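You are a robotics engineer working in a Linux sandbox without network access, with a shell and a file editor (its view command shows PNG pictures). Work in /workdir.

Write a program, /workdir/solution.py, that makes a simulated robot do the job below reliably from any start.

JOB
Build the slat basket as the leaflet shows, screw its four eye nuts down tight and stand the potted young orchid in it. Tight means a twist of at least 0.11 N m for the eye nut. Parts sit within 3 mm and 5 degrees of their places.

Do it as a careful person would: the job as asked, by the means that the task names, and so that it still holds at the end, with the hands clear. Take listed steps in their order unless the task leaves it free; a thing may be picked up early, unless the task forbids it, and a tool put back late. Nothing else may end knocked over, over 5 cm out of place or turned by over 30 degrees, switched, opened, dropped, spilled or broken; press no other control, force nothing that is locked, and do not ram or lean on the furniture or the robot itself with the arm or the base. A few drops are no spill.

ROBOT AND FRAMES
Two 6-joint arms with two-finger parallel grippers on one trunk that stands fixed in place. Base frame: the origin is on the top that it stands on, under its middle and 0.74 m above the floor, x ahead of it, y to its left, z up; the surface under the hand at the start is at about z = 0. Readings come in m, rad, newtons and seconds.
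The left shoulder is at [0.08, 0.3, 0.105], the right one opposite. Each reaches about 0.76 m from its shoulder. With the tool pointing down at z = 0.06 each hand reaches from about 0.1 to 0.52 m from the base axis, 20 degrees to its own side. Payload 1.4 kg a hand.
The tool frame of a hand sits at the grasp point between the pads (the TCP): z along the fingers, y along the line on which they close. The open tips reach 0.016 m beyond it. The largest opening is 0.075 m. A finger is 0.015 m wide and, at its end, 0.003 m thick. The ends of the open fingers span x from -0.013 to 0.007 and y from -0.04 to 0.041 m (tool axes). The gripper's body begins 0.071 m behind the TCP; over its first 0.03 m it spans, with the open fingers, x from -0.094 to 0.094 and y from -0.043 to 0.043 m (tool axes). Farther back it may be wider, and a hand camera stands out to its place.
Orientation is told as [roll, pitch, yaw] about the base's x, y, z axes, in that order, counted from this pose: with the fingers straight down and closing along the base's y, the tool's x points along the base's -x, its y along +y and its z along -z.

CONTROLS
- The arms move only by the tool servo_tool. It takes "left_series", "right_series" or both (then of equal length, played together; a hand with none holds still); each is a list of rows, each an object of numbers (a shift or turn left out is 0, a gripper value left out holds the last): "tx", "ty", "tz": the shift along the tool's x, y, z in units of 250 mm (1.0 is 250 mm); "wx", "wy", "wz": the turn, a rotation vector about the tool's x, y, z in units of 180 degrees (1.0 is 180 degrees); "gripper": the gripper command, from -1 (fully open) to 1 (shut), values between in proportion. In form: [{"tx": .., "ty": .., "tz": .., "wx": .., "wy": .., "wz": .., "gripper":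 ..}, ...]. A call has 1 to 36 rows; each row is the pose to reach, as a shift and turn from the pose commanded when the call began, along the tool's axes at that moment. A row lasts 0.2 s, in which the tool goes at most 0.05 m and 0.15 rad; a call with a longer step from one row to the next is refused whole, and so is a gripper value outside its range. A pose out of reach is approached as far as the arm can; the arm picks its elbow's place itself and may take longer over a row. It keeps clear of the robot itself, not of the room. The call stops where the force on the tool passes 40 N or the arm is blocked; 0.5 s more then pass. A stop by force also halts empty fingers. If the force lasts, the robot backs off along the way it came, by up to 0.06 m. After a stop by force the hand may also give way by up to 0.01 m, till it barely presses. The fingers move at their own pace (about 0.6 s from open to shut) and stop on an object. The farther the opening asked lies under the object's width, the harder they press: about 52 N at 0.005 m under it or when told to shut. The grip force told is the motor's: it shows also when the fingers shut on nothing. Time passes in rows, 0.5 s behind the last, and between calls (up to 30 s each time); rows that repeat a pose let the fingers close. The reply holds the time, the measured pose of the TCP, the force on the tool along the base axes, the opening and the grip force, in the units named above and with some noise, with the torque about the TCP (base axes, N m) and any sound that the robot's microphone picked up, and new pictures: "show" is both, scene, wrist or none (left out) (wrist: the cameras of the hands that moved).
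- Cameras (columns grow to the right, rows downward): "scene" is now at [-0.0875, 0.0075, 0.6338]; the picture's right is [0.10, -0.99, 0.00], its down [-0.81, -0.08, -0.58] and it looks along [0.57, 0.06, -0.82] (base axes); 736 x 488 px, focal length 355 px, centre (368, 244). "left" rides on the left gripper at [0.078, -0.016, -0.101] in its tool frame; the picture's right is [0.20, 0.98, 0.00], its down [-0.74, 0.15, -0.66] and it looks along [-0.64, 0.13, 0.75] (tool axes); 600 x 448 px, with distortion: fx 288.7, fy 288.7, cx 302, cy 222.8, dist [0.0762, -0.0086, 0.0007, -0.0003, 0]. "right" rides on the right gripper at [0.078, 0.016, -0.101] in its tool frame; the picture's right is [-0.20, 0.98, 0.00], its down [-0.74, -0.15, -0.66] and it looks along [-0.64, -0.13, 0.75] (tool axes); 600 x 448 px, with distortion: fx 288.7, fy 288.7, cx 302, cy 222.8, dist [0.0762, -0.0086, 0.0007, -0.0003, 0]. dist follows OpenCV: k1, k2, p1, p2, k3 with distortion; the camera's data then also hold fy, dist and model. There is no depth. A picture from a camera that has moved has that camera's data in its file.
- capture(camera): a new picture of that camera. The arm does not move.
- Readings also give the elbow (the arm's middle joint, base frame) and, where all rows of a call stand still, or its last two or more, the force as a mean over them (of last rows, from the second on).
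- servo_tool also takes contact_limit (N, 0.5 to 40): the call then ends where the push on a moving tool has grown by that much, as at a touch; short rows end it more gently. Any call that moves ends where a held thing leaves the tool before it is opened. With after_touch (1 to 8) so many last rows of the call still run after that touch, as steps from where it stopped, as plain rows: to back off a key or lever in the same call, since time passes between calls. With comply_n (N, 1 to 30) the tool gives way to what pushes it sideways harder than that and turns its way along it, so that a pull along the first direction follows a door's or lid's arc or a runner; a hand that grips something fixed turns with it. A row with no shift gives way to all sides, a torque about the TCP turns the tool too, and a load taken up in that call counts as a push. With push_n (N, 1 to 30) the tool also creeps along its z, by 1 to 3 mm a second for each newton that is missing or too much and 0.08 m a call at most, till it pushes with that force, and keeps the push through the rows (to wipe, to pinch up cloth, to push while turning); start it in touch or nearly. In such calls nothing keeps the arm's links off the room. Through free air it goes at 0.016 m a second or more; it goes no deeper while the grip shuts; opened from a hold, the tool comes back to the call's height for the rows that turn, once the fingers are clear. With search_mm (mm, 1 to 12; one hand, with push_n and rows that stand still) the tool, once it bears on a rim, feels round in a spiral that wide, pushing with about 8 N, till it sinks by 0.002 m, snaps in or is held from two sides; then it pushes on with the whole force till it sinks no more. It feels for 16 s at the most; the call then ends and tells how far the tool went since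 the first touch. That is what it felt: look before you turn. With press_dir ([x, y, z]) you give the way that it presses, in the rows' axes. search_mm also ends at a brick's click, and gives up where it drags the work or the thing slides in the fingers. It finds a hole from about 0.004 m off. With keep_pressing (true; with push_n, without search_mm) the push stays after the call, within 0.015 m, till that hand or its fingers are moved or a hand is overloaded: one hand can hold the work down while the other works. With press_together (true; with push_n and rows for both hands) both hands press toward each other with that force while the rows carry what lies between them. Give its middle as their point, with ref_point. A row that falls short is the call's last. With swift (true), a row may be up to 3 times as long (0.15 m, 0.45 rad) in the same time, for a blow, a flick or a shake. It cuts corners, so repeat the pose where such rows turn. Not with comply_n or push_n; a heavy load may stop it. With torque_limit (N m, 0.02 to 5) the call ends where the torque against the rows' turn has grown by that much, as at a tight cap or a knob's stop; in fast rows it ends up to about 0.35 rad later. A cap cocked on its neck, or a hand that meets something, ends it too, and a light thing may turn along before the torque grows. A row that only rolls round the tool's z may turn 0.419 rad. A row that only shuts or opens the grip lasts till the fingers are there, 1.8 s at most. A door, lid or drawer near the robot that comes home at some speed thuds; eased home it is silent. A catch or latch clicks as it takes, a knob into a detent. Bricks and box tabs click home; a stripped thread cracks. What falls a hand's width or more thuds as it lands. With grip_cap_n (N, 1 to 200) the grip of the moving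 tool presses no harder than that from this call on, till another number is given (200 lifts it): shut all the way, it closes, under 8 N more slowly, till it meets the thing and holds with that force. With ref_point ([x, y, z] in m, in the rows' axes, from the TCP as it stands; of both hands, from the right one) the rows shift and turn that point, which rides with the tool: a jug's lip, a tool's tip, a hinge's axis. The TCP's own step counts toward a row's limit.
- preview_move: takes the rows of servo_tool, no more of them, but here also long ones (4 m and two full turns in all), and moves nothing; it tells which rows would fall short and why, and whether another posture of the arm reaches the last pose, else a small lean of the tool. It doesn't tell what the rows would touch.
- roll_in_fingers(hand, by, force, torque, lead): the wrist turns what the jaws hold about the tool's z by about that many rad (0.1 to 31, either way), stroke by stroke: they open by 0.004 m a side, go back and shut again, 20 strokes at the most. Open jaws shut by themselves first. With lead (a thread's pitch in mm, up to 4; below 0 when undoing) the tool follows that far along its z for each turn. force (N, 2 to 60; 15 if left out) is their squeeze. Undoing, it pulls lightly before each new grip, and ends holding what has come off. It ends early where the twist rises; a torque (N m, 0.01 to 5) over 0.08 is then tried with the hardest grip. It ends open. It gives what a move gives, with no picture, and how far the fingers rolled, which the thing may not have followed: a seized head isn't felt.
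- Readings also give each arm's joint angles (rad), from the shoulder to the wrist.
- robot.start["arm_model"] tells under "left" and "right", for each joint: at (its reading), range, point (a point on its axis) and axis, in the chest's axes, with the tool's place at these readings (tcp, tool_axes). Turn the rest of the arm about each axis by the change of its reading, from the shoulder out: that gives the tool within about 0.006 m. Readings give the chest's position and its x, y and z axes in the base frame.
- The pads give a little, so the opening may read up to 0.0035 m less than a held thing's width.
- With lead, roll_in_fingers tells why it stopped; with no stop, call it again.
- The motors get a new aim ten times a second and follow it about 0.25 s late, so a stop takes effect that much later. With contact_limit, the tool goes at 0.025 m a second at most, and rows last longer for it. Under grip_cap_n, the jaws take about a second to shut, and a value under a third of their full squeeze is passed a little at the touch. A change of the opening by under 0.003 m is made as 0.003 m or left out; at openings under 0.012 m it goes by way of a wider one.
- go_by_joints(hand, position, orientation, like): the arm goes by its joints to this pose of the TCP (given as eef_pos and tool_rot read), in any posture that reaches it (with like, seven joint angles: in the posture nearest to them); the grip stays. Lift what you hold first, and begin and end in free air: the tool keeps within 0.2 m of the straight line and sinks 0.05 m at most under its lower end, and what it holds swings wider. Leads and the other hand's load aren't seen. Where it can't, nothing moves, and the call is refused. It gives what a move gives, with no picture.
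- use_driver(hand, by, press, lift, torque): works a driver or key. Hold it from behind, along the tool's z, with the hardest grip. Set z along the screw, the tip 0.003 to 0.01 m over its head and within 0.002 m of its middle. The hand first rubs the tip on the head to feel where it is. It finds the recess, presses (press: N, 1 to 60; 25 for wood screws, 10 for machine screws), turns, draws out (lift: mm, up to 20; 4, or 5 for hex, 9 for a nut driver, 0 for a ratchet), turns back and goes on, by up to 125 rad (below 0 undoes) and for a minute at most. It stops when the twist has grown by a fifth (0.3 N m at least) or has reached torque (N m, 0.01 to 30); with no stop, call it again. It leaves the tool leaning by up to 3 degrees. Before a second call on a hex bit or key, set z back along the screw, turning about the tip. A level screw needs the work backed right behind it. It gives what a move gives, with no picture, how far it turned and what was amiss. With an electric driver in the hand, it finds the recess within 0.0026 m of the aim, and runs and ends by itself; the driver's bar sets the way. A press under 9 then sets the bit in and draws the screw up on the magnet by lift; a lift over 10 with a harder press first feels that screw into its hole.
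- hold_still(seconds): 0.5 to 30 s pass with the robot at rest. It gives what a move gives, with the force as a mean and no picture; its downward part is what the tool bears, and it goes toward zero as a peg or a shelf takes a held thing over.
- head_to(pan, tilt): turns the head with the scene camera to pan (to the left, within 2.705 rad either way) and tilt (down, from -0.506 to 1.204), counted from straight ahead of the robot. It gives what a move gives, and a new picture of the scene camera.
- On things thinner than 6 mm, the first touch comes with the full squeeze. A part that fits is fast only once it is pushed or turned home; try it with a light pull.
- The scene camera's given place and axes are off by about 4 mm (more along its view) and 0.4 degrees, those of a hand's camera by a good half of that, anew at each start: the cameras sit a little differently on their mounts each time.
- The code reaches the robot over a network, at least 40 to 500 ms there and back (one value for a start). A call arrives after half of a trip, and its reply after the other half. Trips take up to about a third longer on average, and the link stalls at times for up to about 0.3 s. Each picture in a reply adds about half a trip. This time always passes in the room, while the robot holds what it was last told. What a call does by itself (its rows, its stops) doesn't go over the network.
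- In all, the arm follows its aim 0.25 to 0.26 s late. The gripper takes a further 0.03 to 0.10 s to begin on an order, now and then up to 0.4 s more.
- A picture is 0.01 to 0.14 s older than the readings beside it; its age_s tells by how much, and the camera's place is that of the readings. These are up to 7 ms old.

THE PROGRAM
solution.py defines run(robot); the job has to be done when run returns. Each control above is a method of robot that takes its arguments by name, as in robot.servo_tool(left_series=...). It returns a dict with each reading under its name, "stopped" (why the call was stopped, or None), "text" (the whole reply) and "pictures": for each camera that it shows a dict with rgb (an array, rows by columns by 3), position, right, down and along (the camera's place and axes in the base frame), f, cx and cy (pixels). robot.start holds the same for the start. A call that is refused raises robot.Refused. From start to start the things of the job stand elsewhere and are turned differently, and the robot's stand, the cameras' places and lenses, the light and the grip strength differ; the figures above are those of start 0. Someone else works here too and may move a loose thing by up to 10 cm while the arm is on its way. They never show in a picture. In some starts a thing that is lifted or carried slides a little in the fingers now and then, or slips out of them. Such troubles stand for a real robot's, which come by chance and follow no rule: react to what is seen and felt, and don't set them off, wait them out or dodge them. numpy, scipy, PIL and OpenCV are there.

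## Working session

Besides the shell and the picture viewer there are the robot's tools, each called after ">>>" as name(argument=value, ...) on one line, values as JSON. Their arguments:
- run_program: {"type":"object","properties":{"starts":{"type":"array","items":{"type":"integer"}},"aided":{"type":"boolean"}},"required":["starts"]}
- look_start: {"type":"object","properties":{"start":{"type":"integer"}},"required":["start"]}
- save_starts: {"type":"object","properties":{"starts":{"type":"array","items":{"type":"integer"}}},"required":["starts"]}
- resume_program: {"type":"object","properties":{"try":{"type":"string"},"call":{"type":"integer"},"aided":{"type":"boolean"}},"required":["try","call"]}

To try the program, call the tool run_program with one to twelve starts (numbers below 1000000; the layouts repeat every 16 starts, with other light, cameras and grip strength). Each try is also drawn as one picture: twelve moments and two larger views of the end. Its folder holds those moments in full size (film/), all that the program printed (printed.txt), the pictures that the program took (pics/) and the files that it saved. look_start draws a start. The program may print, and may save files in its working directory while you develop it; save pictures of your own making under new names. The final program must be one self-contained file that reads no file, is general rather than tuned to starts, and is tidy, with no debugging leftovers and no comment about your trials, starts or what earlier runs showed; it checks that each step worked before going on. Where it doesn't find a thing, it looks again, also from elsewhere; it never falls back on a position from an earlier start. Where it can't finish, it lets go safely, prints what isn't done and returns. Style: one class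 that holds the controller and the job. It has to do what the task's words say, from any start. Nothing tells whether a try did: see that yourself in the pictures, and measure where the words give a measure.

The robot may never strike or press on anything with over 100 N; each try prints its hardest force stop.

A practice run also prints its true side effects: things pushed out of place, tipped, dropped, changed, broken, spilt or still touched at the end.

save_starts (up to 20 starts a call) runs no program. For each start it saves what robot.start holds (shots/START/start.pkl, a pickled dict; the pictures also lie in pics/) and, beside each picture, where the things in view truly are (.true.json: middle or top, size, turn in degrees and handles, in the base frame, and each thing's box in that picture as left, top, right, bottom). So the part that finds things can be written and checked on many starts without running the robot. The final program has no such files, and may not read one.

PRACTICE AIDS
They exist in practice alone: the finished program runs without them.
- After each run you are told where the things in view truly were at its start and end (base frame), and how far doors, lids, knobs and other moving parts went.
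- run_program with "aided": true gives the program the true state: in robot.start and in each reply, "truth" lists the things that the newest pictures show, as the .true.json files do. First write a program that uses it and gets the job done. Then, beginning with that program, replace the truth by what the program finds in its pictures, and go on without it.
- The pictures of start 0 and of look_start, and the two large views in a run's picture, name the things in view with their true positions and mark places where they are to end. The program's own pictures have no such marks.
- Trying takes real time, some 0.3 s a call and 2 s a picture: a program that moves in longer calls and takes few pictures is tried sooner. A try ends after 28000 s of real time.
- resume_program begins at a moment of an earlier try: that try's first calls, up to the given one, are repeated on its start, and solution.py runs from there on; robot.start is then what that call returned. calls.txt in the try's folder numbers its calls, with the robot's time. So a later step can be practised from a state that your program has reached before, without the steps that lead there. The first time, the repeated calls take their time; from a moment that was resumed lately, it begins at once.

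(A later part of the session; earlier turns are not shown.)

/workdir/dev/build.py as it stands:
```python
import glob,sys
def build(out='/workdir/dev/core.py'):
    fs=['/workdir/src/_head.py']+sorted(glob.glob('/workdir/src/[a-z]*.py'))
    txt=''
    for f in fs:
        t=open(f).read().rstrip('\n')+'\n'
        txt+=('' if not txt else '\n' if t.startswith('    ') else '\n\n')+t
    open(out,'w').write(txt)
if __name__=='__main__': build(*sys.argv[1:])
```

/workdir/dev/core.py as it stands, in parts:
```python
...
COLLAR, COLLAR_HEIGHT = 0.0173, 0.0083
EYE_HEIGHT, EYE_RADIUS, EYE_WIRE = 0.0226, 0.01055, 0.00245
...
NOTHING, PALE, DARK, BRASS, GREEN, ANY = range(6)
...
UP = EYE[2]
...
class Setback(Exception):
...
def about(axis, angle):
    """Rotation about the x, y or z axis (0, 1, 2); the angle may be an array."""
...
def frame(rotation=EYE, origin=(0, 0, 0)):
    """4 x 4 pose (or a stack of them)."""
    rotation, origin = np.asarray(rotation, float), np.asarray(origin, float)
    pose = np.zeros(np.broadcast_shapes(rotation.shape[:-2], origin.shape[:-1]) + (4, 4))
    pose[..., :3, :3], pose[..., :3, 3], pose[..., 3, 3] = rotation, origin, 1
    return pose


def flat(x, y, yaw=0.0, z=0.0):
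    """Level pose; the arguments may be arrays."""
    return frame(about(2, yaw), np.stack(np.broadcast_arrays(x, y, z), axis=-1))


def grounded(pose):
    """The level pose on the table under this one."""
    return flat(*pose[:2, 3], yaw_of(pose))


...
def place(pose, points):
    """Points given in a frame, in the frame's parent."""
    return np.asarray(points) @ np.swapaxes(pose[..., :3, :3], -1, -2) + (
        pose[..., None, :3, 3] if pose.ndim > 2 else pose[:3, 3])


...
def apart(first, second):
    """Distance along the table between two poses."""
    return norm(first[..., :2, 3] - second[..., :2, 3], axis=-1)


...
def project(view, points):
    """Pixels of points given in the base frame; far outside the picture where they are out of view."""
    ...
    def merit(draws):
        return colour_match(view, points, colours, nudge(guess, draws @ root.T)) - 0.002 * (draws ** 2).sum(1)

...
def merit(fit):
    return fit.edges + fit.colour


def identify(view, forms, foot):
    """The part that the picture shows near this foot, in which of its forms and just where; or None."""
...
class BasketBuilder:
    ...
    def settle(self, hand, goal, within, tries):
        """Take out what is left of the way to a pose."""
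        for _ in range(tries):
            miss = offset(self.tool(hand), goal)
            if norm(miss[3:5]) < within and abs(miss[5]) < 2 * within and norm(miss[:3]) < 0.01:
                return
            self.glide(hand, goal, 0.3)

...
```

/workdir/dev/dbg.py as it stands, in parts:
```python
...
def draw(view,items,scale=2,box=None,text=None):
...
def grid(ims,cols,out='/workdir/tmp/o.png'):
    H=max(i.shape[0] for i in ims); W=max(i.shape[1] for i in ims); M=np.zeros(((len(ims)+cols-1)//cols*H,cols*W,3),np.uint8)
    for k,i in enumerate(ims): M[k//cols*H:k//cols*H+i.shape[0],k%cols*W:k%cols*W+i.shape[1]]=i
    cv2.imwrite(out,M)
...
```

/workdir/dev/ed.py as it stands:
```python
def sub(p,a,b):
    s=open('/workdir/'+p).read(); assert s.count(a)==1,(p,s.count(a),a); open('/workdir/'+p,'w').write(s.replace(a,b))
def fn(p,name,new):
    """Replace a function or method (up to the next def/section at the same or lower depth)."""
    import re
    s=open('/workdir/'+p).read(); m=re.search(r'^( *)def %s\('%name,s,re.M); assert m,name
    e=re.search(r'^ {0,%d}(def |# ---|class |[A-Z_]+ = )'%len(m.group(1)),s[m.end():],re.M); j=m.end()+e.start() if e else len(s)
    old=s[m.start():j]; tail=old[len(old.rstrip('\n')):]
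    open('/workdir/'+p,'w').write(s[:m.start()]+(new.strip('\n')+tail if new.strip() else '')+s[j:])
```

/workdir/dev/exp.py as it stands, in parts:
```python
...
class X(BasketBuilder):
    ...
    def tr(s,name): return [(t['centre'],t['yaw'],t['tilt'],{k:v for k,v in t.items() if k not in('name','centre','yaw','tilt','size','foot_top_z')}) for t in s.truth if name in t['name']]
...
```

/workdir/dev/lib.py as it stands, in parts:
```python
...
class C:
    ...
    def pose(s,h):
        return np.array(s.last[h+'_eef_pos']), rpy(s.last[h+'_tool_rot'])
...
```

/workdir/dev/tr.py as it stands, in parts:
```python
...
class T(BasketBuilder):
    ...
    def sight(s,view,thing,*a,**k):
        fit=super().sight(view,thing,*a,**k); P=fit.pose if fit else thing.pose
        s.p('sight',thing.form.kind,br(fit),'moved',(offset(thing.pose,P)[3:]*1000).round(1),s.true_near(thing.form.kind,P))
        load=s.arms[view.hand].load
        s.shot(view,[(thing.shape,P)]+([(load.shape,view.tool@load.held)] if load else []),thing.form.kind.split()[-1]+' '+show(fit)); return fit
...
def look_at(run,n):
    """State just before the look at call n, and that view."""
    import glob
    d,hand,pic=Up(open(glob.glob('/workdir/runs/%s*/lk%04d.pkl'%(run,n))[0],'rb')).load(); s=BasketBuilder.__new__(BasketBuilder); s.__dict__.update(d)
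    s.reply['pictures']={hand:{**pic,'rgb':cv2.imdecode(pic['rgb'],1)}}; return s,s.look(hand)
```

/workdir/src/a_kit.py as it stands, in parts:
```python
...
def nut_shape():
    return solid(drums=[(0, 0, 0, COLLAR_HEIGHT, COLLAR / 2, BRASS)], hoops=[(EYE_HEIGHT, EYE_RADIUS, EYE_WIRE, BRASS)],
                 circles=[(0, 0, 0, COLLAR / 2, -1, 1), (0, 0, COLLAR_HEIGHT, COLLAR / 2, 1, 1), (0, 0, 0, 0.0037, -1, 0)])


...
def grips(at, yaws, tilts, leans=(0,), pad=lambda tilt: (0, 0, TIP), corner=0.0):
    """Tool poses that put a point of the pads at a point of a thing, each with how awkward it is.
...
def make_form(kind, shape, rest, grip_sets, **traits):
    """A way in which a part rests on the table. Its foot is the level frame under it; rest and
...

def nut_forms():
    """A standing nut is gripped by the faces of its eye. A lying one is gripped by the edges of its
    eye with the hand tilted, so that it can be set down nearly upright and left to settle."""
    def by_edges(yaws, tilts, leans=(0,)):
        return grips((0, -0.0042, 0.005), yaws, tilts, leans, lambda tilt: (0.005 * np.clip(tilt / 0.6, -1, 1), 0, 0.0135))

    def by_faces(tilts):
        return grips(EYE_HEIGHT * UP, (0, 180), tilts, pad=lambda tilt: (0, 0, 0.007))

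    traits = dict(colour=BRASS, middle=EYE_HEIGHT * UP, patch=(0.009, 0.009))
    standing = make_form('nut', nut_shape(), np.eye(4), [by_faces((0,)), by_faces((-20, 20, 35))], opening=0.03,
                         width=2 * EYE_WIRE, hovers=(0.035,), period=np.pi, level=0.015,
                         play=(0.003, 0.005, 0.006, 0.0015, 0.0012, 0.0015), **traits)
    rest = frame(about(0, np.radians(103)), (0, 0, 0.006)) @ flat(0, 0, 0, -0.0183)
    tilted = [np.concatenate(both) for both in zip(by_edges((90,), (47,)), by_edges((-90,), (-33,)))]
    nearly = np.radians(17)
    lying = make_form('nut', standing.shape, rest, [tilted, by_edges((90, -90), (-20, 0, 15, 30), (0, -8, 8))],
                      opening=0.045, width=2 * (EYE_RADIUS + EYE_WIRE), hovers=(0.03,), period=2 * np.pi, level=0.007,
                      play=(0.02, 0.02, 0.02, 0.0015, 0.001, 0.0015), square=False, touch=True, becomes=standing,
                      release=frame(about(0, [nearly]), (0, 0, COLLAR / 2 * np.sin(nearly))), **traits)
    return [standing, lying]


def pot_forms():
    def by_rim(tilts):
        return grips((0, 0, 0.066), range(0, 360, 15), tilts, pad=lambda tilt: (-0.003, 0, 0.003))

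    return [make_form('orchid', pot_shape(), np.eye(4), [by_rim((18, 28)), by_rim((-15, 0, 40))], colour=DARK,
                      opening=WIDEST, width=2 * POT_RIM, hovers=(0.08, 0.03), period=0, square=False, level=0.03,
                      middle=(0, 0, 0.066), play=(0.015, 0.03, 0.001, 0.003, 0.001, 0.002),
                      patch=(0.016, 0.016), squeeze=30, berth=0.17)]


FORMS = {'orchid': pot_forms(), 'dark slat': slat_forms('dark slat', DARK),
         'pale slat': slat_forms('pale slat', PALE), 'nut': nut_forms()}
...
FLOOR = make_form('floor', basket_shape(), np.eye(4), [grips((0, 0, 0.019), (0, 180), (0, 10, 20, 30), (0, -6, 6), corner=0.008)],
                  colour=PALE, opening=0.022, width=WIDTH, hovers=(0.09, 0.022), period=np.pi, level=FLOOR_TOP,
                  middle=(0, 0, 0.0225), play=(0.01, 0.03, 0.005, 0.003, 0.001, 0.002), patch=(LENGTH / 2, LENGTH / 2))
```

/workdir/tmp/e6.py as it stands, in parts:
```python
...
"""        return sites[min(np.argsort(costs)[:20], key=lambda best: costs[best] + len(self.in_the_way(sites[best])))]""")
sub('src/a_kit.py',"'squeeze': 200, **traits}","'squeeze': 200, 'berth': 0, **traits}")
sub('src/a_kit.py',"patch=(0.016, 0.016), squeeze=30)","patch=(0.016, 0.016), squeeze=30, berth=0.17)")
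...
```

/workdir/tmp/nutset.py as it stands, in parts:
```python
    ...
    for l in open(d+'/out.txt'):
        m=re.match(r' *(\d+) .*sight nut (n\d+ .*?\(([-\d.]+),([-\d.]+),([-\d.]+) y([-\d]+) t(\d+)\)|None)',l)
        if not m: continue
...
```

```bash
cd /workdir; cat dev/tr.py dev/ed.py; cat tmp/lg tmp/mk.sh tmp/scr.sh; ls tmp/*.py dev; nproc
```

```text
"""Tracing harness for development tries."""
from exp import watchdog, quiet, readlog
from dbg import *
import core, sys, time, traceback, functools
ALLF=[f for fs in FORMS.values() for f in fs]+[FLOOR]
class Pk(pickle.Pickler):
    def persistent_id(s,o):
        for k,f in enumerate(ALLF):
            if o is f: return ('f',k)
            if o is f.shape: return ('s',k)
class Up(pickle.Unpickler):
    def persistent_load(s,p): return ALLF[p[1]] if p[0]=='f' else ALLF[p[1]].shape
def ps(P):
    return '(%.1f,%.1f,%.1f y%.0f t%.0f)'%(*(P[:3,3]*1000),np.degrees(yaw_of(P)),np.degrees(np.arccos(np.clip(abs(P[2,2]),0,1))))
def br(a):
    if isinstance(a,np.ndarray) and a.shape==(4,4): return ps(a)
    if isinstance(a,SimpleNamespace):
        if hasattr(a,'form'): return a.form.kind+('~' if a.form.becomes else '')+(ps(a.pose) if a.pose is not None else '')
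        if hasattr(a,'edges') and hasattr(a,'pose'): return show(a)+ps(a.pose)
        if hasattr(a,'rgb'): return 'view'
        return getattr(a,'kind','ns')
    if isinstance(a,(tuple,list)): return '['+' '.join(map(br,a))[:400]+']'
    if isinstance(a,(float,np.floating)): return '%.4f'%a
    if isinstance(a,np.ndarray): return str(a.round(4).ravel()[:6])
    if callable(a): return 'fn'
    return str(a)
class T(BasketBuilder):
    n=0; idle=0; depth=0; truth=None; notes=()
    def p(s,*a): print('%4d %6.1f'%(s.n,s.reply['time_s']),' '*s.depth+' '.join(map(str,a)))
    def call(s,control,**kw):
        r=super().call(control,**kw); s.n+=1
        if r.get('truth'): s.truth=r['truth']
        slim={k:v for k,v in r.items() if k not in('pictures','text','arm_model')}
        with open('log.pkl','ab') as f: pickle.dump((s.n,control,{k:v for k,v in kw.items() if 'series' not in k},slim),f)
        h=next((h for h in HANDS if h+'_series' in kw),None)
        if h:
            std=('time_s','left_','right_','chest','head pan')
            ex=[l[:160] for l in r['text'].split('\n') if l and not l.startswith(std) and 'joints allow' not in l and 'picture' not in l and 'stops so far' not in l]
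            rows=kw[h+'_series']
            s.p('.',h[0].upper(),len(rows),{k:v for k,v in kw.items() if 'series' not in k and k!='show'} or '',ps(s.tool(h)),'F',r[h+'_force'],'Tz',r[h+'_wrist_torque'][2],'w',r[h+'_grip_width'],ex or '')
        return r
    def shot(s,view,items,text):
        cv2.imwrite('v%04d_%s.jpg'%(s.n,text.split()[0]),draw(view,items,scale=1.5,text='%d %s'%(s.n,text)),[1,85])
    def true_near(s,kind,pose):
        if not s.truth: return ''
        key={'nut':'eye nut'}.get(kind,kind); c=place(pose,[0,0,0.0183 if kind=='nut' else 0])
        T_=[t for t in s.truth if key in t['name']]
        if not T_: return ''
        t=min(T_,key=lambda t:norm(c[:2]-t['centre'][:2]))
        return 'TRUE d(%.1f,%.1f) z%.1f yaw%.0f tilt%.0f'%(*(1000*(c[:2]-t['centre'][:2])),1000*t['centre'][2],t['yaw'],t['tilt'])
    def sight(s,view,thing,*a,**k):
        fit=super().sight(view,thing,*a,**k); P=fit.pose if fit else thing.pose
        s.p('sight',thing.form.kind,br(fit),'moved',(offset(thing.pose,P)[3:]*1000).round(1),s.true_near(thing.form.kind,P))
        load=s.arms[view.hand].load
        s.shot(view,[(thing.shape,P)]+([(load.shape,view.tool@load.held)] if load else []),thing.form.kind.split()[-1]+' '+show(fit)); return fit
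    def sight_load(s,view):
        load=s.arms[view.hand].load; old=load.held; ok=super().sight_load(view); e=offset(old,load.held)
        s.p('sight_load',bool(ok),np.degrees(e[:3]).round(1),(e[3:]*1000).round(1))
        s.shot(view,[(load.shape,view.tool@load.held)],'load %s'%bool(ok)); return ok
    def find_parts(s,view,*a,**k):
        op=view.open.copy(); r=super().find_parts(view,*a,**k); view=SimpleNamespace(**{**view.__dict__,'open':op})
        s.p('parts',[br(p)+'%.2f'%getattr(p,'merit',0) for p in s.parts],'missing',[s.missing(k) for k in COUNTS])
        s.shot(view,[(t.shape,t.pose) for t in s.things()],'parts'); return r
    def look(s,hand):
        v=super().look(hand); pic=s.reply['pictures'][hand]
        with open('lk%04d.pkl'%s.n,'wb') as f: Pk(f).dump(({k:({a:b for a,b in x.items() if a not in('pictures','truth')} if k=='reply' else x) for k,x in s.__dict__.items() if k not in('robot','fixtures')},hand,{**pic,'rgb':cv2.imencode('.png',np.asarray(pic['rgb']),[16,1])[1]}))
        return v
    def turned_over(s,view,thing):
        if 'slat' in thing.form.kind: s.p('holes',holes_show(view,thing.pose))
        return super().turned_over(view,thing)
    def dump(s):
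        with open('st%04d.pkl'%s.n,'wb') as f: Pk(f).dump({k:({a:b for a,b in v.items() if a!='pictures'} if k=='reply' else v) for k,v in s.__dict__.items() if k!='robot'})
def traced(name):
    f=getattr(BasketBuilder,name)
    @functools.wraps(f)
    def g(s,*a,**k):
        if name in STEP: s.dump()
        s.p('>',name,*map(br,a)); s.depth+=1; t0=time.process_time()
        try: r=f(s,*a,**k)
        except Exception as e:
            if not getattr(e,'told',0):
                e.told=1; s.p('!!',type(e).__name__,str(e)[:300]); s.notes+=('%d %s: %s'%(s.n,name,str(e)[:90]),)
                if not isinstance(e,Setback): traceback.print_exc(file=sys.stdout)
            raise
        finally: s.depth-=1
        if r is not None: s.p('<',name,br(r),'cpu %.1f'%(time.process_time()-t0))
        return r
    setattr(T,name,g)
STEP=('resume_nut','set_up_floor','add','survey','put_down')
for name in STEP+('calibrate','search','take','grasp','lay','choose_site','choose_grip','choose_way','choose_spot','compare','onto_rods','thread_slat','screw','stand_orchid','lower','park','gauge','inspect','find_basket'):
    if hasattr(BasketBuilder,name): traced(name)
def go(robot,limit=4000,resume=None,cls=None,hack=None):
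    watchdog(limit); real=sys.stdout; quiet(); t0=time.time(); cls=cls or T
    if resume:
        s=cls.__new__(cls); s.__dict__.update(Up(open('/workdir/runs/'+resume,'rb')).load()); s.robot=robot; s.reply={**s.reply,**robot.start,'pictures':{}}; s.notes=()
        s.basket.__dict__.setdefault('loose',False); s.__dict__.setdefault('dismissed',[])
    else: s=cls(robot)
    if hack: hack(s)
    try: s.build()
    except BaseException: traceback.print_exc(file=sys.stdout); s.notes+=(traceback.format_exc()[-300:],)
    sys.stdout=real; print('calls',s.n,'sim %.0f real %.0f'%(s.reply['time_s'],time.time()-t0),'left',s.unused); print('\n'.join(s.notes[:12]))
def state(f):
    s=BasketBuilder.__new__(BasketBuilder); s.__dict__.update(Up(open(f,'rb')).load()); return s
def view_at(run,n,later=False):
    """State at the step that holds call n (arm errors from the next dump), and that call's view."""
    import glob
    d=glob.glob('/workdir/runs/%s*'%run)[0]; L=readlog(d+'/log.pkl'); S=sorted(glob.glob(d+'/st*.pkl')); at=[int(f[-8:-4]) for f in S]
    k=max(i for i,a in enumerate(at) if a<n); s=state(S[k]); nx=state(S[min(k+1,len(S)-1)])
    for h in HANDS:
        s.arms[h]=nx.arms[h]; s.arms[h].__dict__.setdefault('shift',np.zeros(3)); s.arms[h].__dict__.setdefault('shunned',[]); s.arms[h].load=None
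    P=[f for f in sorted(glob.glob(d+'/pics/*.png'),key=lambda f:int(os.path.basename(f).split('_')[0])) if not os.path.basename(f).startswith('000')]
    C=[e for e in L if e[1] in('head_to','capture') or e[2].get('show')=='wrist']
    i=[e[0] for e in C].index(n); cam=P[i].split('_')[-1][:-4]; pic=load(P[i]); s.reply={**C[i][3],'pictures':{cam:pic}}
    if cam=='scene':
        v=make_view(pic,picture_pose(pic)); s.hide_robot(v)
    else: v=s.look(cam)
    return s,v

def look_at(run,n):
    """State just before the look at call n, and that view."""
    import glob
    d,hand,pic=Up(open(glob.glob('/workdir/runs/%s*/lk%04d.pkl'%(run,n))[0],'rb')).load(); s=BasketBuilder.__new__(BasketBuilder); s.__dict__.update(d)
    s.reply['pictures']={hand:{**pic,'rgb':cv2.imdecode(pic['rgb'],1)}}; return s,s.look(hand)
def sub(p,a,b):
    s=open('/workdir/'+p).read(); assert s.count(a)==1,(p,s.count(a),a); open('/workdir/'+p,'w').write(s.replace(a,b))
def fn(p,name,new):
    """Replace a function or method (up to the next def/section at the same or lower depth)."""
    import re
    s=open('/workdir/'+p).read(); m=re.search(r'^( *)def %s\('%name,s,re.M); assert m,name
    e=re.search(r'^ {0,%d}(def |# ---|class |[A-Z_]+ = )'%len(m.group(1)),s[m.end():],re.M); j=m.end()+e.start() if e else len(s)
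    old=s[m.start():j]; tail=old[len(old.rstrip('\n')):]
    open('/workdir/'+p,'w').write(s[:m.start()]+(new.strip('\n')+tail if new.strip() else '')+s[j:])
#!/bin/bash
# lg run from to [all]
f=$(ls -d /workdir/runs/$1*)/out.txt
awk -v a=$2 -v b=$3 '$1+0>=a && $1+0<=b' $f | grep -v -e '> park' -e 'turned_over' | if [ -z "$4" ]; then grep -v '^ *[0-9]* *[0-9.]*  *\. '; else cat; fi | cut -c1-${W:-210}
cd /workdir/dev; python3 build.py; (timeout 570 python3 ../tmp/mock.py 0 1 2 3 4 5 6 7 > ../tmp/m1.txt 2>&1 ) & timeout 560 python3 ../tmp/mock.py 8 9 10 11 12 13 14 15 > ../tmp/m2.txt 2>&1; wait; grep -v "basket is built" ../tmp/m1.txt ../tmp/m2.txt -h | uniq | sed -E 's/ v\([^)]*\)/v/g; s/ [LR]:[a-z][0-4]\.[0-9]v?//g; s/ [LR]:n~(6|7|12|13)\.[0-9]\*?v//g; s/ CROWD6@[0-9/]*v?//g' | cut -c1-320
#!/bin/bash
# lines of screw steps
f=$(ls -d /workdir/runs/$1*)/out.txt
awk '/> screw/{on=1} on&&/> (add|survey|put_down|inspect)/{on=0} on' $f | sed -e "s/'push_n'/P/; s/'torque_limit'/TL/; s/{'swift': True}/SW/; s/stopped in row/st/" | cut -c1-${W:-150}
tmp/a.py
tmp/b.py
tmp/b2.py
tmp/b3.py
tmp/ba.py
tmp/bench.py
tmp/col.py
tmp/d29.py
tmp/d31.py
tmp/d31b.py
tmp/det.py
tmp/e1.py
tmp/e2.py
tmp/e3.py
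tmp/e4.py
tmp/e5.py
tmp/e6.py
tmp/e7.py
tmp/e8.py
tmp/holes.py
tmp/m3.py
tmp/m4.py
tmp/m5.py
tmp/m6.py
tmp/mock.py
tmp/mont.py
tmp/mv.py
tmp/ng.py
tmp/nut.py
tmp/nutfit.py
tmp/nutset.py
tmp/off.py
tmp/ov.py
tmp/pl.py
tmp/pot.py
tmp/pot1.py
tmp/pot2.py
tmp/pot3.py
tmp/pot4.py
tmp/prev.py
tmp/prof.py
tmp/refit.py
tmp/site_map.py
tmp/t1.py
tmp/t2.py
tmp/t3.py
tmp/tri.py
tmp/z.py

dev:
__pycache__
build.py
core.py
core_old.py
dbg.py
ed.py
exp.py
geo.py
lib.py
old_022.py
old_024.py
tr.py
2
```

```bash
cd /workdir; ls runs/037_start39/ | grep -E '^v04[34]|^lk04[34]'; ls runs/037_start37/ | grep -E '^v04[23]|^lk04[23]'; ls runs/037_start36/ | grep -E '^v05[45]|^lk05[45]'; cat dev/dbg.py; cat tmp/mont.py; cat tmp/mock.py
```

```text
lk0432.pkl
lk0439.pkl
lk0440.pkl
lk0443.pkl
lk0446.pkl
lk0449.pkl
v0432_nut.jpg
v0438_parts.jpg
v0439_nut.jpg
v0439_parts.jpg
v0440_nut.jpg
v0440_parts.jpg
v0442_parts.jpg
v0443_nut.jpg
v0443_parts.jpg
v0445_parts.jpg
v0446_nut.jpg
v0446_parts.jpg
v0448_parts.jpg
v0449_nut.jpg
v0449_parts.jpg
lk0423.pkl
lk0428.pkl
lk0431.pkl
lk0432.pkl
lk0433.pkl
lk0434.pkl
lk0436.pkl
lk0437.pkl
lk0438.pkl
v0423_load.jpg
v0427_parts.jpg
v0428_nut.jpg
v0428_parts.jpg
v0430_parts.jpg
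v0431_parts.jpg
v0432_parts.jpg
v0433_parts.jpg
v0434_parts.jpg
v0436_parts.jpg
v0437_parts.jpg
v0438_parts.jpg
lk0540.pkl
lk0541.pkl
lk0542.pkl
lk0543.pkl
lk0545.pkl
lk0546.pkl
lk0547.pkl
lk0550.pkl
lk0553.pkl
lk0556.pkl
lk0559.pkl
v0540_parts.jpg
v0541_parts.jpg
v0542_parts.jpg
v0543_parts.jpg
v0545_parts.jpg
v0546_parts.jpg
v0547_parts.jpg
v0549_parts.jpg
v0550_nut.jpg
v0550_parts.jpg
v0552_parts.jpg
v0553_nut.jpg
v0553_parts.jpg
v0555_parts.jpg
v0556_nut.jpg
v0556_parts.jpg
v0558_parts.jpg
v0559_nut.jpg
v0559_parts.jpg
import os; os.environ.setdefault('OMP_NUM_THREADS','1'); os.environ.setdefault('OPENBLAS_NUM_THREADS','1')
from core import *
import json, pickle
np.set_printoptions(suppress=True,linewidth=170,precision=4)
def load(f):
    d=json.load(open(f[:-4]+'.json')); d['rgb']=cv2.imread(f)[:,:,::-1].copy(); return d
def draw(view,items,scale=2,box=None,text=None):
    im=cv2.resize(np.clip(view.rgb[:,:,::-1],0,255).astype(np.uint8),None,fx=scale,fy=scale,interpolation=cv2.INTER_CUBIC)
    cs,_=cv2.findContours(cv2.resize(view.open,None,fx=scale,fy=scale,interpolation=cv2.INTER_NEAREST),cv2.RETR_LIST,cv2.CHAIN_APPROX_SIMPLE); cv2.drawContours(im,cs,-1,(255,128,0),1)
    for k,(shape,pose) in enumerate(items):
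        P=place(pose,outline(shape,place(inv(pose),view.pose[:3,3]))[0])
        if len(P)==0: continue
        P=P[in_sight(view,P)] 
        for u in project(view,P): cv2.circle(im,tuple(np.round((u+0.5)*scale-0.5).astype(int)),1,[(255,0,255),(255,255,0),(0,0,255)][k%3],-1)
    if box is not None:
        x,y,w,h=[int(v*scale) for v in box]; im=cv2.copyMakeBorder(im,h,h,w,w,0)[y+h:y+2*h,x+w:x+2*w].copy()
    if text: cv2.putText(im,text,(4,14),0,0.45,(0,255,255),1)
    return im
def grid(ims,cols,out='/workdir/tmp/o.png'):
    H=max(i.shape[0] for i in ims); W=max(i.shape[1] for i in ims); M=np.zeros(((len(ims)+cols-1)//cols*H,cols*W,3),np.uint8)
    for k,i in enumerate(ims): M[k//cols*H:k//cols*H+i.shape[0],k%cols*W:k%cols*W+i.shape[1]]=i
    cv2.imwrite(out,M)
def show(fit): return 'none' if fit is None else 'n%d e%.2f c%.2f s%.1f'%(fit.count,fit.edges,fit.colour,fit.surprise)
import sys, cv2, numpy as np
# usage: mont.py out cols scale files...
out,cols,sc=sys.argv[1],int(sys.argv[2]),float(sys.argv[3])
ims=[]
for f in sys.argv[4:]:
    im=cv2.imread(f); im=cv2.resize(im,None,fx=sc,fy=sc,interpolation=cv2.INTER_CUBIC if sc>1 else cv2.INTER_AREA)
    cv2.putText(im,f.split('/')[-1][:-4],(5,15),0,0.5,(0,255,255),1); ims.append(im)
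H=max(i.shape[0] for i in ims); W=max(i.shape[1] for i in ims)
rows=(len(ims)+cols-1)//cols
M=np.zeros((rows*H,cols*W,3),np.uint8)
for k,i in enumerate(ims): M[k//cols*H:k//cols*H+i.shape[0],k%cols*W:k%cols*W+i.shape[1]]=i
cv2.imwrite(out,M)
import sys; sys.path.insert(0,'/workdir/tmp')
from det import *
from dbg import load
import core
class R:
    class Refused(Exception): pass
class M(BasketBuilder):
    t=0; calls=0; pics=0; verbose=False
    def __init__(s,n):
        d=sorted(glob.glob('/workdir/runs/0[23]?_start%d'%(n+16)))[0]; r=Fake(d,n+16); r.Refused=R.Refused
        s.cmd={}; s.w={h:0.075 for h in HANDS}; s.pic=load([f for f in sorted(glob.glob(d+'/pics/*_scene.png')) if '/000' not in f][0]); s.logs=[]; s.worst=0
        super().__init__(r); s.cmd={h:s.arms[h].aim for h in HANDS}; s.n=n
    def read_pose(s,h): return s.cmd[h] if h in s.cmd else super().read_pose(h)
    def opening(s,h): return s.arms[h].load.form.width if s.arms[h].load else s.w[h]
    def call(s,control,**kw):
        s.calls+=1; s.pics+=kw.get('show')=='wrist'
        if control=='head_to': return {'pictures':{'scene':s.pic}}
        for h in HANDS:
            if h+'_series' in kw:
                last=np.eye(4); rows=kw[h+'_series']; assert len(rows)<=36
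                for r in rows:
                    T=frame(turn(np.pi*np.array([r['wx'],r['wy'],r['wz']])),0.25*np.array([r['tx'],r['ty'],r['tz']])); e=offset(last,T); last=T
                    k=3 if kw.get('swift') else 1
                    assert norm(e[3:])<=0.05*k and norm(e[:3])<=(0.419 if 'push_n' in kw else 0.15*k),(e,kw.keys())
                    m=inverse(s.arms[h],s.cmd[h]@T)[1]
                    if m<0.0: s.logs.append('LIMIT%.2f'%m)
                    if 'gripper' in r: s.w[h]=(1-r['gripper'])*0.0375
                s.cmd[h]=s.cmd[h]@T; s.t+=0.2*len(rows)+0.8
        tight='push_n' in kw and 'torque_limit' not in kw
        s.strokes=getattr(s,'strokes',0)+('torque_limit' in kw)
        s.reply={'stopped':'x' if 'torque_limit' in kw and s.strokes%13==0 else None,'text':'','left_wrist_torque':[0,0,0.3*tight],'right_wrist_torque':[0,0,0.3*tight]}; return s.reply
    def look(s,h): return SimpleNamespace(hand=h,tool=s.tool(h))
    def sight(s,v,thing,*a): return SimpleNamespace(pose=thing.pose)
    def sight_load(s,v): return True
    def learn_errors(s,v,f): s.arms[v.hand].sightings.append(0)
    def search(s,h):
        for t in truth(s.n):
            k=next((k for k in COUNTS if k in t["name"]),None)
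            if k and s.missing(k) and all(norm(p.pose[:2,3]-t["centre"][:2])>0.035 for p in s.parts): f=FORMS[k][int(k=='nut')]; s.parts.append(SimpleNamespace(form=f,shape=f.shape,pose=flat(*t["centre"][:2],np.radians(t["yaw"]))@f.rest)); s.logs.append("found "+k)
    def survey(s):
        f='/workdir/tmp/surv%d.pkl'%s.n
        if s.basket.pose is not None: raise RuntimeError('second survey '+' '.join(s.logs))
        if os.path.exists(f):
            for h in HANDS: s.park(h)
            s.basket.pose,P,s.fixtures=pickle.load(open(f,'rb')); s.parts=[SimpleNamespace(form=FORMS[k][i],shape=FORMS[k][i].shape,pose=p) for k,i,p in P]
        else:
            super().survey(); pickle.dump((s.basket.pose,[(p.form.kind,[f is p.form for f in FORMS[p.form.kind]].index(True),p.pose) for p in s.parts],s.fixtures),open(f,'wb'))
        for k in COUNTS:
            if s.missing(k): s.logs.append('missing '+k)
    def arrive(s,h,rows,**kw):
        if 'after' in kw and s.basket.pose is not None:
            a=inverse(s.arms[h],np.array(rows))[0]; c=s.crowding(h,a,s.opening(h),s.field(),s.arms[h].load)
            if c[2:].max(initial=0)>6: s.logs.append('CROWD%.0f@%d/%d'%(c[2:].max(),c[2:].argmax()+2,len(c))); s.verbose and print(h,[(tuple((r[:3,3]*1000).round().astype(int).tolist()),int(k)) for r,k in zip(rows,c)],[(p.form.kind,(p.pose[:2,3]*1000).round()) for p in s.things()])
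        super().arrive(h,rows,**kw)
    def choose_grip(s,things):
        h,t,g=super().choose_grip(things); c=s.grip_costs(t.form,t.pose[None],s.field(s.things(but=t)))[HANDS.index(h),0,g]
        if s.arms[h].calibrated: s.logs.append('%s:%s%s%.1f'%(h[0].upper(),t.form.kind[0],'~' if t.form.becomes else '',c)+('' if t.form.fit[g] else '*'))
        return h,t,g
    def put_down(s,h):
        p=s.arms[h].load; super().put_down(h); s.logs.append('v(%.2f,%.2f)'%tuple(p.pose[:2,3]))
    def choose_site(s):
        t0=time.time(); S=super().choose_site(); s.logs.append('site(%.2f,%.2f,%.0f;%.1fs)'%(*S[:2,3],np.degrees(yaw_of(S)),time.time()-t0)); return S
    def onto_rods(s,h,pose,holes,entered,tries): return super().onto_rods(h,pose,holes,0.09,tries)
    def turned_over(s,v,t): return False
    def screw(s,h,a): s.arms[h].load=None; s.w[h]=0.038
    def stand_orchid(s,*a):
        old=core.locate; core.locate=lambda v,sh,g,*a:SimpleNamespace(pose=g)
        try: super().stand_orchid(*a)
        finally: core.locate=old
if __name__=='__main__':
  for n in map(int,sys.argv[1:]):
    t0=time.time(); s=M(n)
    try: s.build()
    except RuntimeError as e: print('FAIL')
    print(n,'cpu %.0f sim %.0f calls %d pics %d'%(time.time()-t0,s.t,s.calls,s.pics),' '.join(s.logs))
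```

```bash
cd /workdir; cat > tmp/edge.py <<'E'
import sys; sys.path.insert(0,'/workdir/dev')
from tr import *
ims=[]
for run,n in [('037_start39',439),('037_start39',440),('037_start39',443),('037_start39',446),('037_start39',449),('037_start37',428),('037_start36',550),('037_start36',553),('037_start36',556),('037_start36',559)]:
    s,v=look_at(run,n)
    T_=[t for t in s.truth if 'eye nut' in t['name'] and 60<t['tilt']<85 and t['centre'][2]<0.02]
    print(run,n,[(t['centre'],t['yaw'],t['tilt'],t['size']) for t in T_])
    if not T_: continue
    u=project(v,np.array(T_[0]['centre']))
    ims.append(draw(v,[],scale=2.5,box=(u[0]-60,u[1]-60,120,120),text='%s %d'%(run[-2:],n)))
grid(ims,5)
E
python3 tmp/edge.py
```

```text
037_start39 439 [([0.528, 0.362, 0.012], -76.0, 77, [0.028, 0.017, 0.037])]
037_start39 440 [([0.528, 0.362, 0.012], -76.0, 77, [0.028, 0.017, 0.037])]
037_start39 443 [([0.528, 0.362, 0.012], -76.0, 77, [0.028, 0.017, 0.037])]
037_start39 446 [([0.528, 0.362, 0.012], -76.0, 77, [0.028, 0.017, 0.037])]
037_start39 449 [([0.528, 0.362, 0.012], -76.0, 77, [0.028, 0.017, 0.037])]
037_start37 428 [([0.106, 0.075, 0.012], -65.0, 77, [0.028, 0.017, 0.037])]
037_start36 550 [([0.424, 0.461, 0.012], -172.0, 77, [0.028, 0.017, 0.037])]
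037_start36 553 [([0.424, 0.461, 0.012], -172.0, 77, [0.028, 0.017, 0.037])]
037_start36 556 [([0.424, 0.461, 0.012], -172.0, 77, [0.028, 0.017, 0.037])]
037_start36 559 [([0.424, 0.461, 0.012], -172.0, 77, [0.028, 0.017, 0.037])]
```

View /workdir/tmp/o.png

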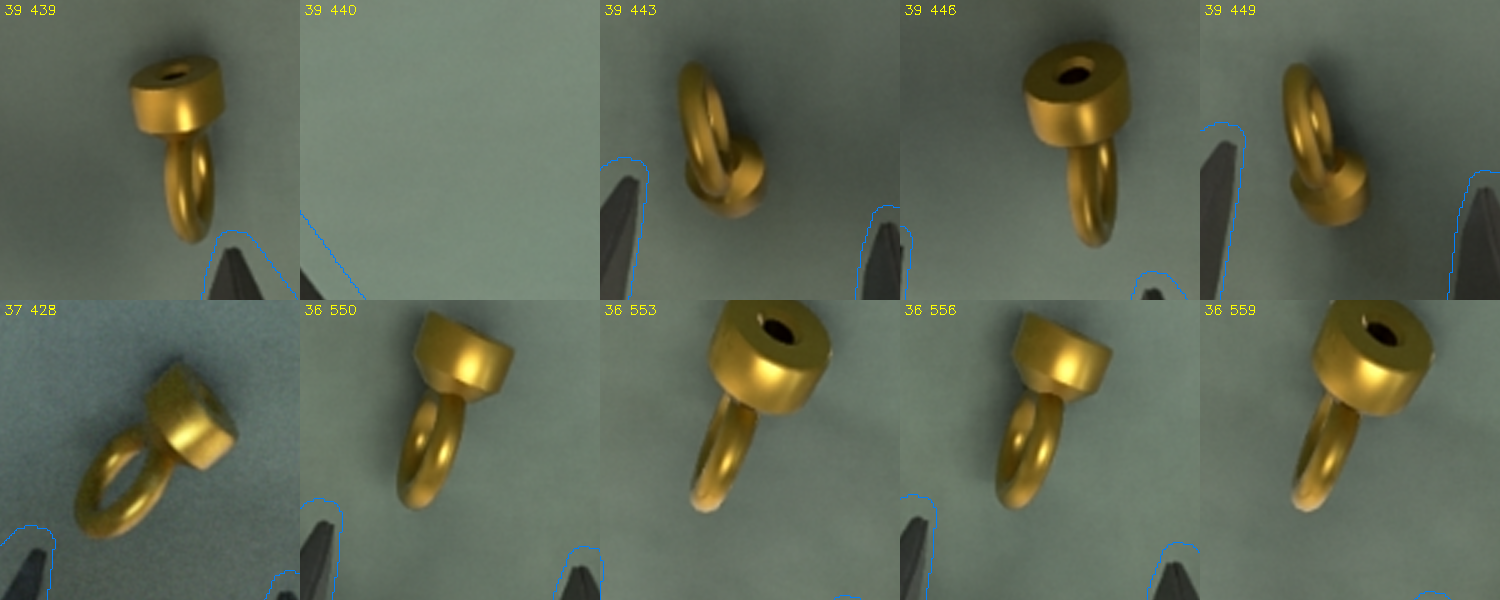

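```bash
cd /workdir; cat > tmp/e9.py <<'E'
import sys; sys.path.insert(0,'/workdir/dev')
from ed import *
sub('dev/tr.py',"ALLF=[f for fs in FORMS.values() for f in fs]+[FLOOR]","ALLF=[f for fs in FORMS.values() for f in fs[:2]]+[FLOOR]+[f for fs in FORMS.values() for f in fs[2:]]")
fn('src/a_kit.py','nut_forms','''
def nut_forms():
    """A standing nut is gripped by the faces of its eye. One that lies, with its eye flat or on edge, is
    gripped with the hand tilted, so that it can be set down upright, or nearly so and left to settle."""
    def by_edges(yaws, tilts, leans=(0,)):
        return grips((0, -0.0042, 0.005), yaws, tilts, leans, lambda tilt: (0.005 * np.clip(tilt / 0.6, -1, 1), 0, 0.0135))

    def by_faces(rest, depth, yaws, tilts):
        return grips(place(rest, EYE_HEIGHT * UP), yaws, tilts, pad=lambda tilt: (0, 0, depth))

    def joined(*grip_sets):
        return [np.concatenate(column) for column in zip(*grip_sets)]

    traits = dict(colour=BRASS, middle=EYE_HEIGHT * UP, patch=(0.009, 0.009))
    faces = dict(opening=0.03, width=2 * EYE_WIRE, hovers=(0.035,), level=0.015, **traits)
    rest = np.eye(4)
    standing = make_form('nut', nut_shape(), rest, [by_faces(rest, 0.007, (0, 180), tilts) for tilts in ((0,), (-20, 20, 35))],
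                         period=np.pi, play=(0.003, 0.005, 0.006, 0.0015, 0.0012, 0.0015), **faces)
    rest, nearly = frame(about(0, np.radians(103)), (0, 0, 0.006)) @ flat(0, 0, 0, -0.0183), np.radians(17)
    lying = make_form('nut', standing.shape, rest,
                      [joined(by_edges((90,), (47,)), by_edges((-90,), (-33,))), by_edges((90, -90), (-20, 0, 15, 30), (0, -8, 8))],
                      opening=0.045, width=2 * (EYE_RADIUS + EYE_WIRE), hovers=(0.03,), period=2 * np.pi, level=0.007,
                      play=(0.02, 0.02, 0.02, 0.0015, 0.001, 0.0015), square=False, touch=True, becomes=standing,
                      release=frame(about(0, [nearly]), (0, 0, COLLAR / 2 * np.sin(nearly))), **traits)
    rest = frame(about(1, np.radians(77)), (0, 0, 0.0124)) @ flat(0, 0, 0, -0.0183)
    on_edge = make_form('nut', standing.shape, rest,
                        [joined(by_faces(rest, 0.01, (180,), (42,)), by_faces(rest, 0.01, (0,), (-27,))),
                         by_faces(rest, 0.01, (0, 180), (-15, 0, 15, 30))],
                        period=2 * np.pi, play=(0.003, 0.02, 0.006, 0.0015, 0.0012, 0.0015), becomes=standing,
                        release=np.eye(4)[None], **faces)
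    return [standing, lying, on_edge]
''')
E
python3 tmp/e9.py; python3 dev/build.py; cat > tmp/conf.py <<'E'
import sys; sys.path.insert(0,'/workdir/dev')
from tr import *
import glob,re
F=FORMS['nut']
for d in sorted(glob.glob('/workdir/runs/037_start*')):
    run=os.path.basename(d); txt=open(d+'/out.txt').read().split('\n')
    for i,l in enumerate(txt):
        if ' sight nut ' not in l: continue
        n=int(l.split()[0])
        try: s,v=look_at(run,n)
        except Exception as e: continue
        P=[p for p in s.parts if p.form.kind=='nut']
        if not P: continue
        p=min(P,key=lambda p:apart(p.pose,v.tool))
        t=min([t for t in s.truth if 'eye nut' in t['name']],key=lambda t:norm(place(p.pose,[0,0,.0183])[:2]-t['centre'][:2]))
        true=0 if t['tilt']<20 else 2 if t['centre'][2]>0.01 else 1
        foot=grounded(p.pose@inv(p.form.rest)); t0=time.process_time()
        R=[identify(v,[f],foot) for f in F]; dt=time.process_time()-t0
        fits=[s.sight(v,r,0.004,0.1) for r in R]
        m=[r.merit for r in R]; e=[merit(f) if f else 0 for f in fits]
        print(run[-2:],n,'thought',[f is p.form for f in F].index(True),'true',true,'sil',np.round(m,2),'fit',np.round(e,2),'%.1fs'%dt,'' if np.argmax(m)==true else 'SIL','' if np.argmax(e)==true else 'FIT', l.split('sight nut')[1][:22])
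E
python3 tmp/conf.py > tmp/conf.txt 2>&1; wc -l tmp/conf.txt; grep -E 'SIL|FIT|true 2|Error' tmp/conf.txt; head -20 tmp/conf.txt
```

```text
129 tmp/conf.txt
35 243 thought 1 true 1 sil [0.63 0.74 0.73] fit [0 0 0] 0.4s  FIT  None moved [0. 0. 0.]
36 293 thought 1 true 2 sil [1.2  1.36 1.89] fit [0.   0.   1.72] 0.4s    None moved [0. 0. 0.]
36 507 thought 1 true 2 sil [1.41 1.48 1.83] fit [0.   0.   1.74] 0.4s    None moved [0. 0. 0.]
36 550 thought 1 true 2 sil [1.07 1.34 1.85] fit [1.33 0.   1.66] 0.4s    None moved [0. 0. 0.]
36 553 thought 1 true 2 sil [1.41 1.47 1.84] fit [0.   0.   1.72] 0.4s    None moved [0. 0. 0.]
36 556 thought 1 true 2 sil [1.07 1.35 1.84] fit [1.4  0.   1.65] 0.4s    None moved [0. 0. 0.]
36 559 thought 1 true 2 sil [1.39 1.49 1.81] fit [0.   0.   1.75] 0.4s    None moved [0. 0. 0.]
36 562 thought 1 true 2 sil [1.09 1.33 1.86] fit [1.33 0.   1.64] 0.4s    None moved [0. 0. 0.]
36 565 thought 1 true 2 sil [1.39 1.48 1.85] fit [0.  0.  1.7] 0.4s    None moved [0. 0. 0.]
36 568 thought 1 true 2 sil [1.06 1.33 1.83] fit [0.   0.   1.61] 0.4s    None moved [0. 0. 0.]
36 571 thought 1 true 2 sil [1.38 1.48 1.84] fit [0.   0.   1.73] 0.4s    None moved [0. 0. 0.]
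36 572 thought 0 true 2 sil [1.64 1.37 1.83] fit [0.   0.   1.75] 0.4s    None moved [0. 0. 0.]
37 428 thought 1 true 2 sil [1.22 1.43 1.78] fit [0.   0.   1.67] 0.4s    None moved [0. 0. 0.]
37 451 thought 1 true 2 sil [1.35 1.2  1.8 ] fit [0.   0.   1.74] 0.4s    None moved [0. 0. 0.]
39 439 thought 1 true 2 sil [1.47 1.4  1.91] fit [0.   0.   1.81] 0.4s    None moved [0. 0. 0.]
39 440 thought 1 true 2 sil [0.78 0.91 1.01] fit [0 0 0] 0.4s  FIT  None moved [0. 0. 0.]
39 443 thought 1 true 2 sil [1.48 1.39 1.89] fit [0.   0.   1.65] 0.4s    None moved [0. 0. 0.]
39 446 thought 1 true 2 sil [1.58 1.47 1.94] fit [0.   0.   1.71] 0.4s    None moved [0. 0. 0.]
39 449 thought 1 true 2 sil [1.49 1.3  1.86] fit [0.   0.   1.73] 0.5s    None moved [0. 0. 0.]
39 452 thought 1 true 2 sil [1.53 1.37 1.89] fit [1.34 0.   1.69] 0.4s    None moved [0. 0. 0.]
39 455 thought 1 true 2 sil [1.47 1.4  1.89] fit [0.   0.   1.67] 0.4s    None moved [0. 0. 0.]
39 458 thought 1 true 2 sil [1.63 1.48 1.92] fit [0.   0.   1.75] 0.4s    None moved [0. 0. 0.]
39 461 thought 1 true 2 sil [1.57 1.34 1.89] fit [1.35 0.   1.7 ] 0.4s    None moved [0. 0. 0.]
39 464 thought 1 true 2 sil [1.49 1.31 1.86] fit [0.  0.  1.7] 0.4s    None moved [0. 0. 0.]
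39 467 thought 1 true 2 sil [1.6  1.49 1.91] fit [0.   0.   1.76] 0.6s    None moved [0. 0. 0.]
39 470 thought 1 true 2 sil [1.57 1.33 1.9 ] fit [0.   0.   1.67] 0.4s    None moved [0. 0. 0.]
39 473 thought 1 true 2 sil [1.47 1.4  1.9 ] fit [0.   0.   1.64] 0.4s    None moved [0. 0. 0.]
39 476 thought 1 true 2 sil [1.59 1.51 1.94] fit [0.   0.   1.76] 0.4s    None moved [0. 0. 0.]
32 215 thought 1 true 1 sil [1.13 1.84 1.44] fit [0.   1.68 0.  ] 0.6s    n118 e0.73 c0.92 s1.6
32 225 thought 0 true 0 sil [1.93 1.51 1.62] fit [1.84 0.   0.  ] 0.5s    n97 e0.88 c0.96 s0.4(
32 234 thought 0 true 0 sil [1.94 1.51 1.62] fit [1.8 0.  0. ] 0.5s    n97 e0.88 c0.95 s1.9(
32 235 thought 0 true 0 sil [1.92 1.5  1.6 ] fit [1.82 0.   0.  ] 0.5s    n98 e0.91 c0.95 s0.5(
32 296 thought 1 true 1 sil [1.29 1.83 1.26] fit [0.   1.84 0.  ] 0.5s    n114 e0.88 c0.98 s2.9
32 305 thought 0 true 0 sil [1.92 1.51 1.6 ] fit [1.78 0.   0.  ] 0.5s    n98 e0.82 c0.96 s0.2(
32 368 thought 1 true 1 sil [1.29 1.86 1.65] fit [0.   1.72 0.  ] 0.5s    n100 e0.78 c0.96 s15.
32 369 thought 1 true 1 sil [1.31 1.87 1.62] fit [0.   1.67 0.  ] 0.6s    n102 e0.75 c0.98 s0.8
32 380 thought 1 true 1 sil [1.15 1.87 1.53] fit [0.   1.69 0.  ] 0.5s    n119 e0.76 c0.94 s5.1
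32 388 thought 1 true 1 sil [1.11 1.83 1.46] fit [0.   1.72 0.  ] 0.4s    n117 e0.78 c0.95 s6.9
32 399 thought 0 true 0 sil [1.91 1.52 1.57] fit [1.68 0.   0.  ] 0.5s    n97 e0.69 c0.97 s3.7(
32 406 thought 0 true 0 sil [1.9  1.48 1.58] fit [1.71 0.   0.  ] 0.4s    n97 e0.76 c0.95 s3.0(
32 469 thought 1 true 1 sil [1.12 1.84 1.5 ] fit [0.   1.66 0.  ] 0.4s    n119 e0.75 c0.91 s3.3
32 481 thought 0 true 0 sil [1.91 1.53 1.61] fit [1.83 0.   0.  ] 0.4s    n98 e0.87 c0.96 s0.4(
33 195 thought 1 true 1 sil [1.1  1.85 1.44] fit [0.   1.56 0.  ] 0.4s    n119 e0.60 c0.96 s8.9
33 205 thought 0 true 0 sil [1.94 1.53 1.64] fit [1.84 0.   0.  ] 0.4s    n98 e0.88 c0.96 s4.0(
33 270 thought 1 true 1 sil [1.15 1.84 1.38] fit [0.   1.84 0.  ] 0.4s    n120 e0.86 c0.99 s8.1
33 281 thought 1 true 1 sil [1.12 1.85 1.45] fit [0.   1.54 0.  ] 0.4s    n119 e0.66 c0.95 s29.
33 292 thought 0 true 0 sil [1.95 1.51 1.62] fit [1.7 0.  0. ] 0.4s    n98 e0.70 c0.96 s1.1(
33 358 thought 1 true 1 sil [1.29 1.86 1.64] fit [0.   1.68 0.  ] 0.4s    n102 e0.76 c0.93 s0.6
```

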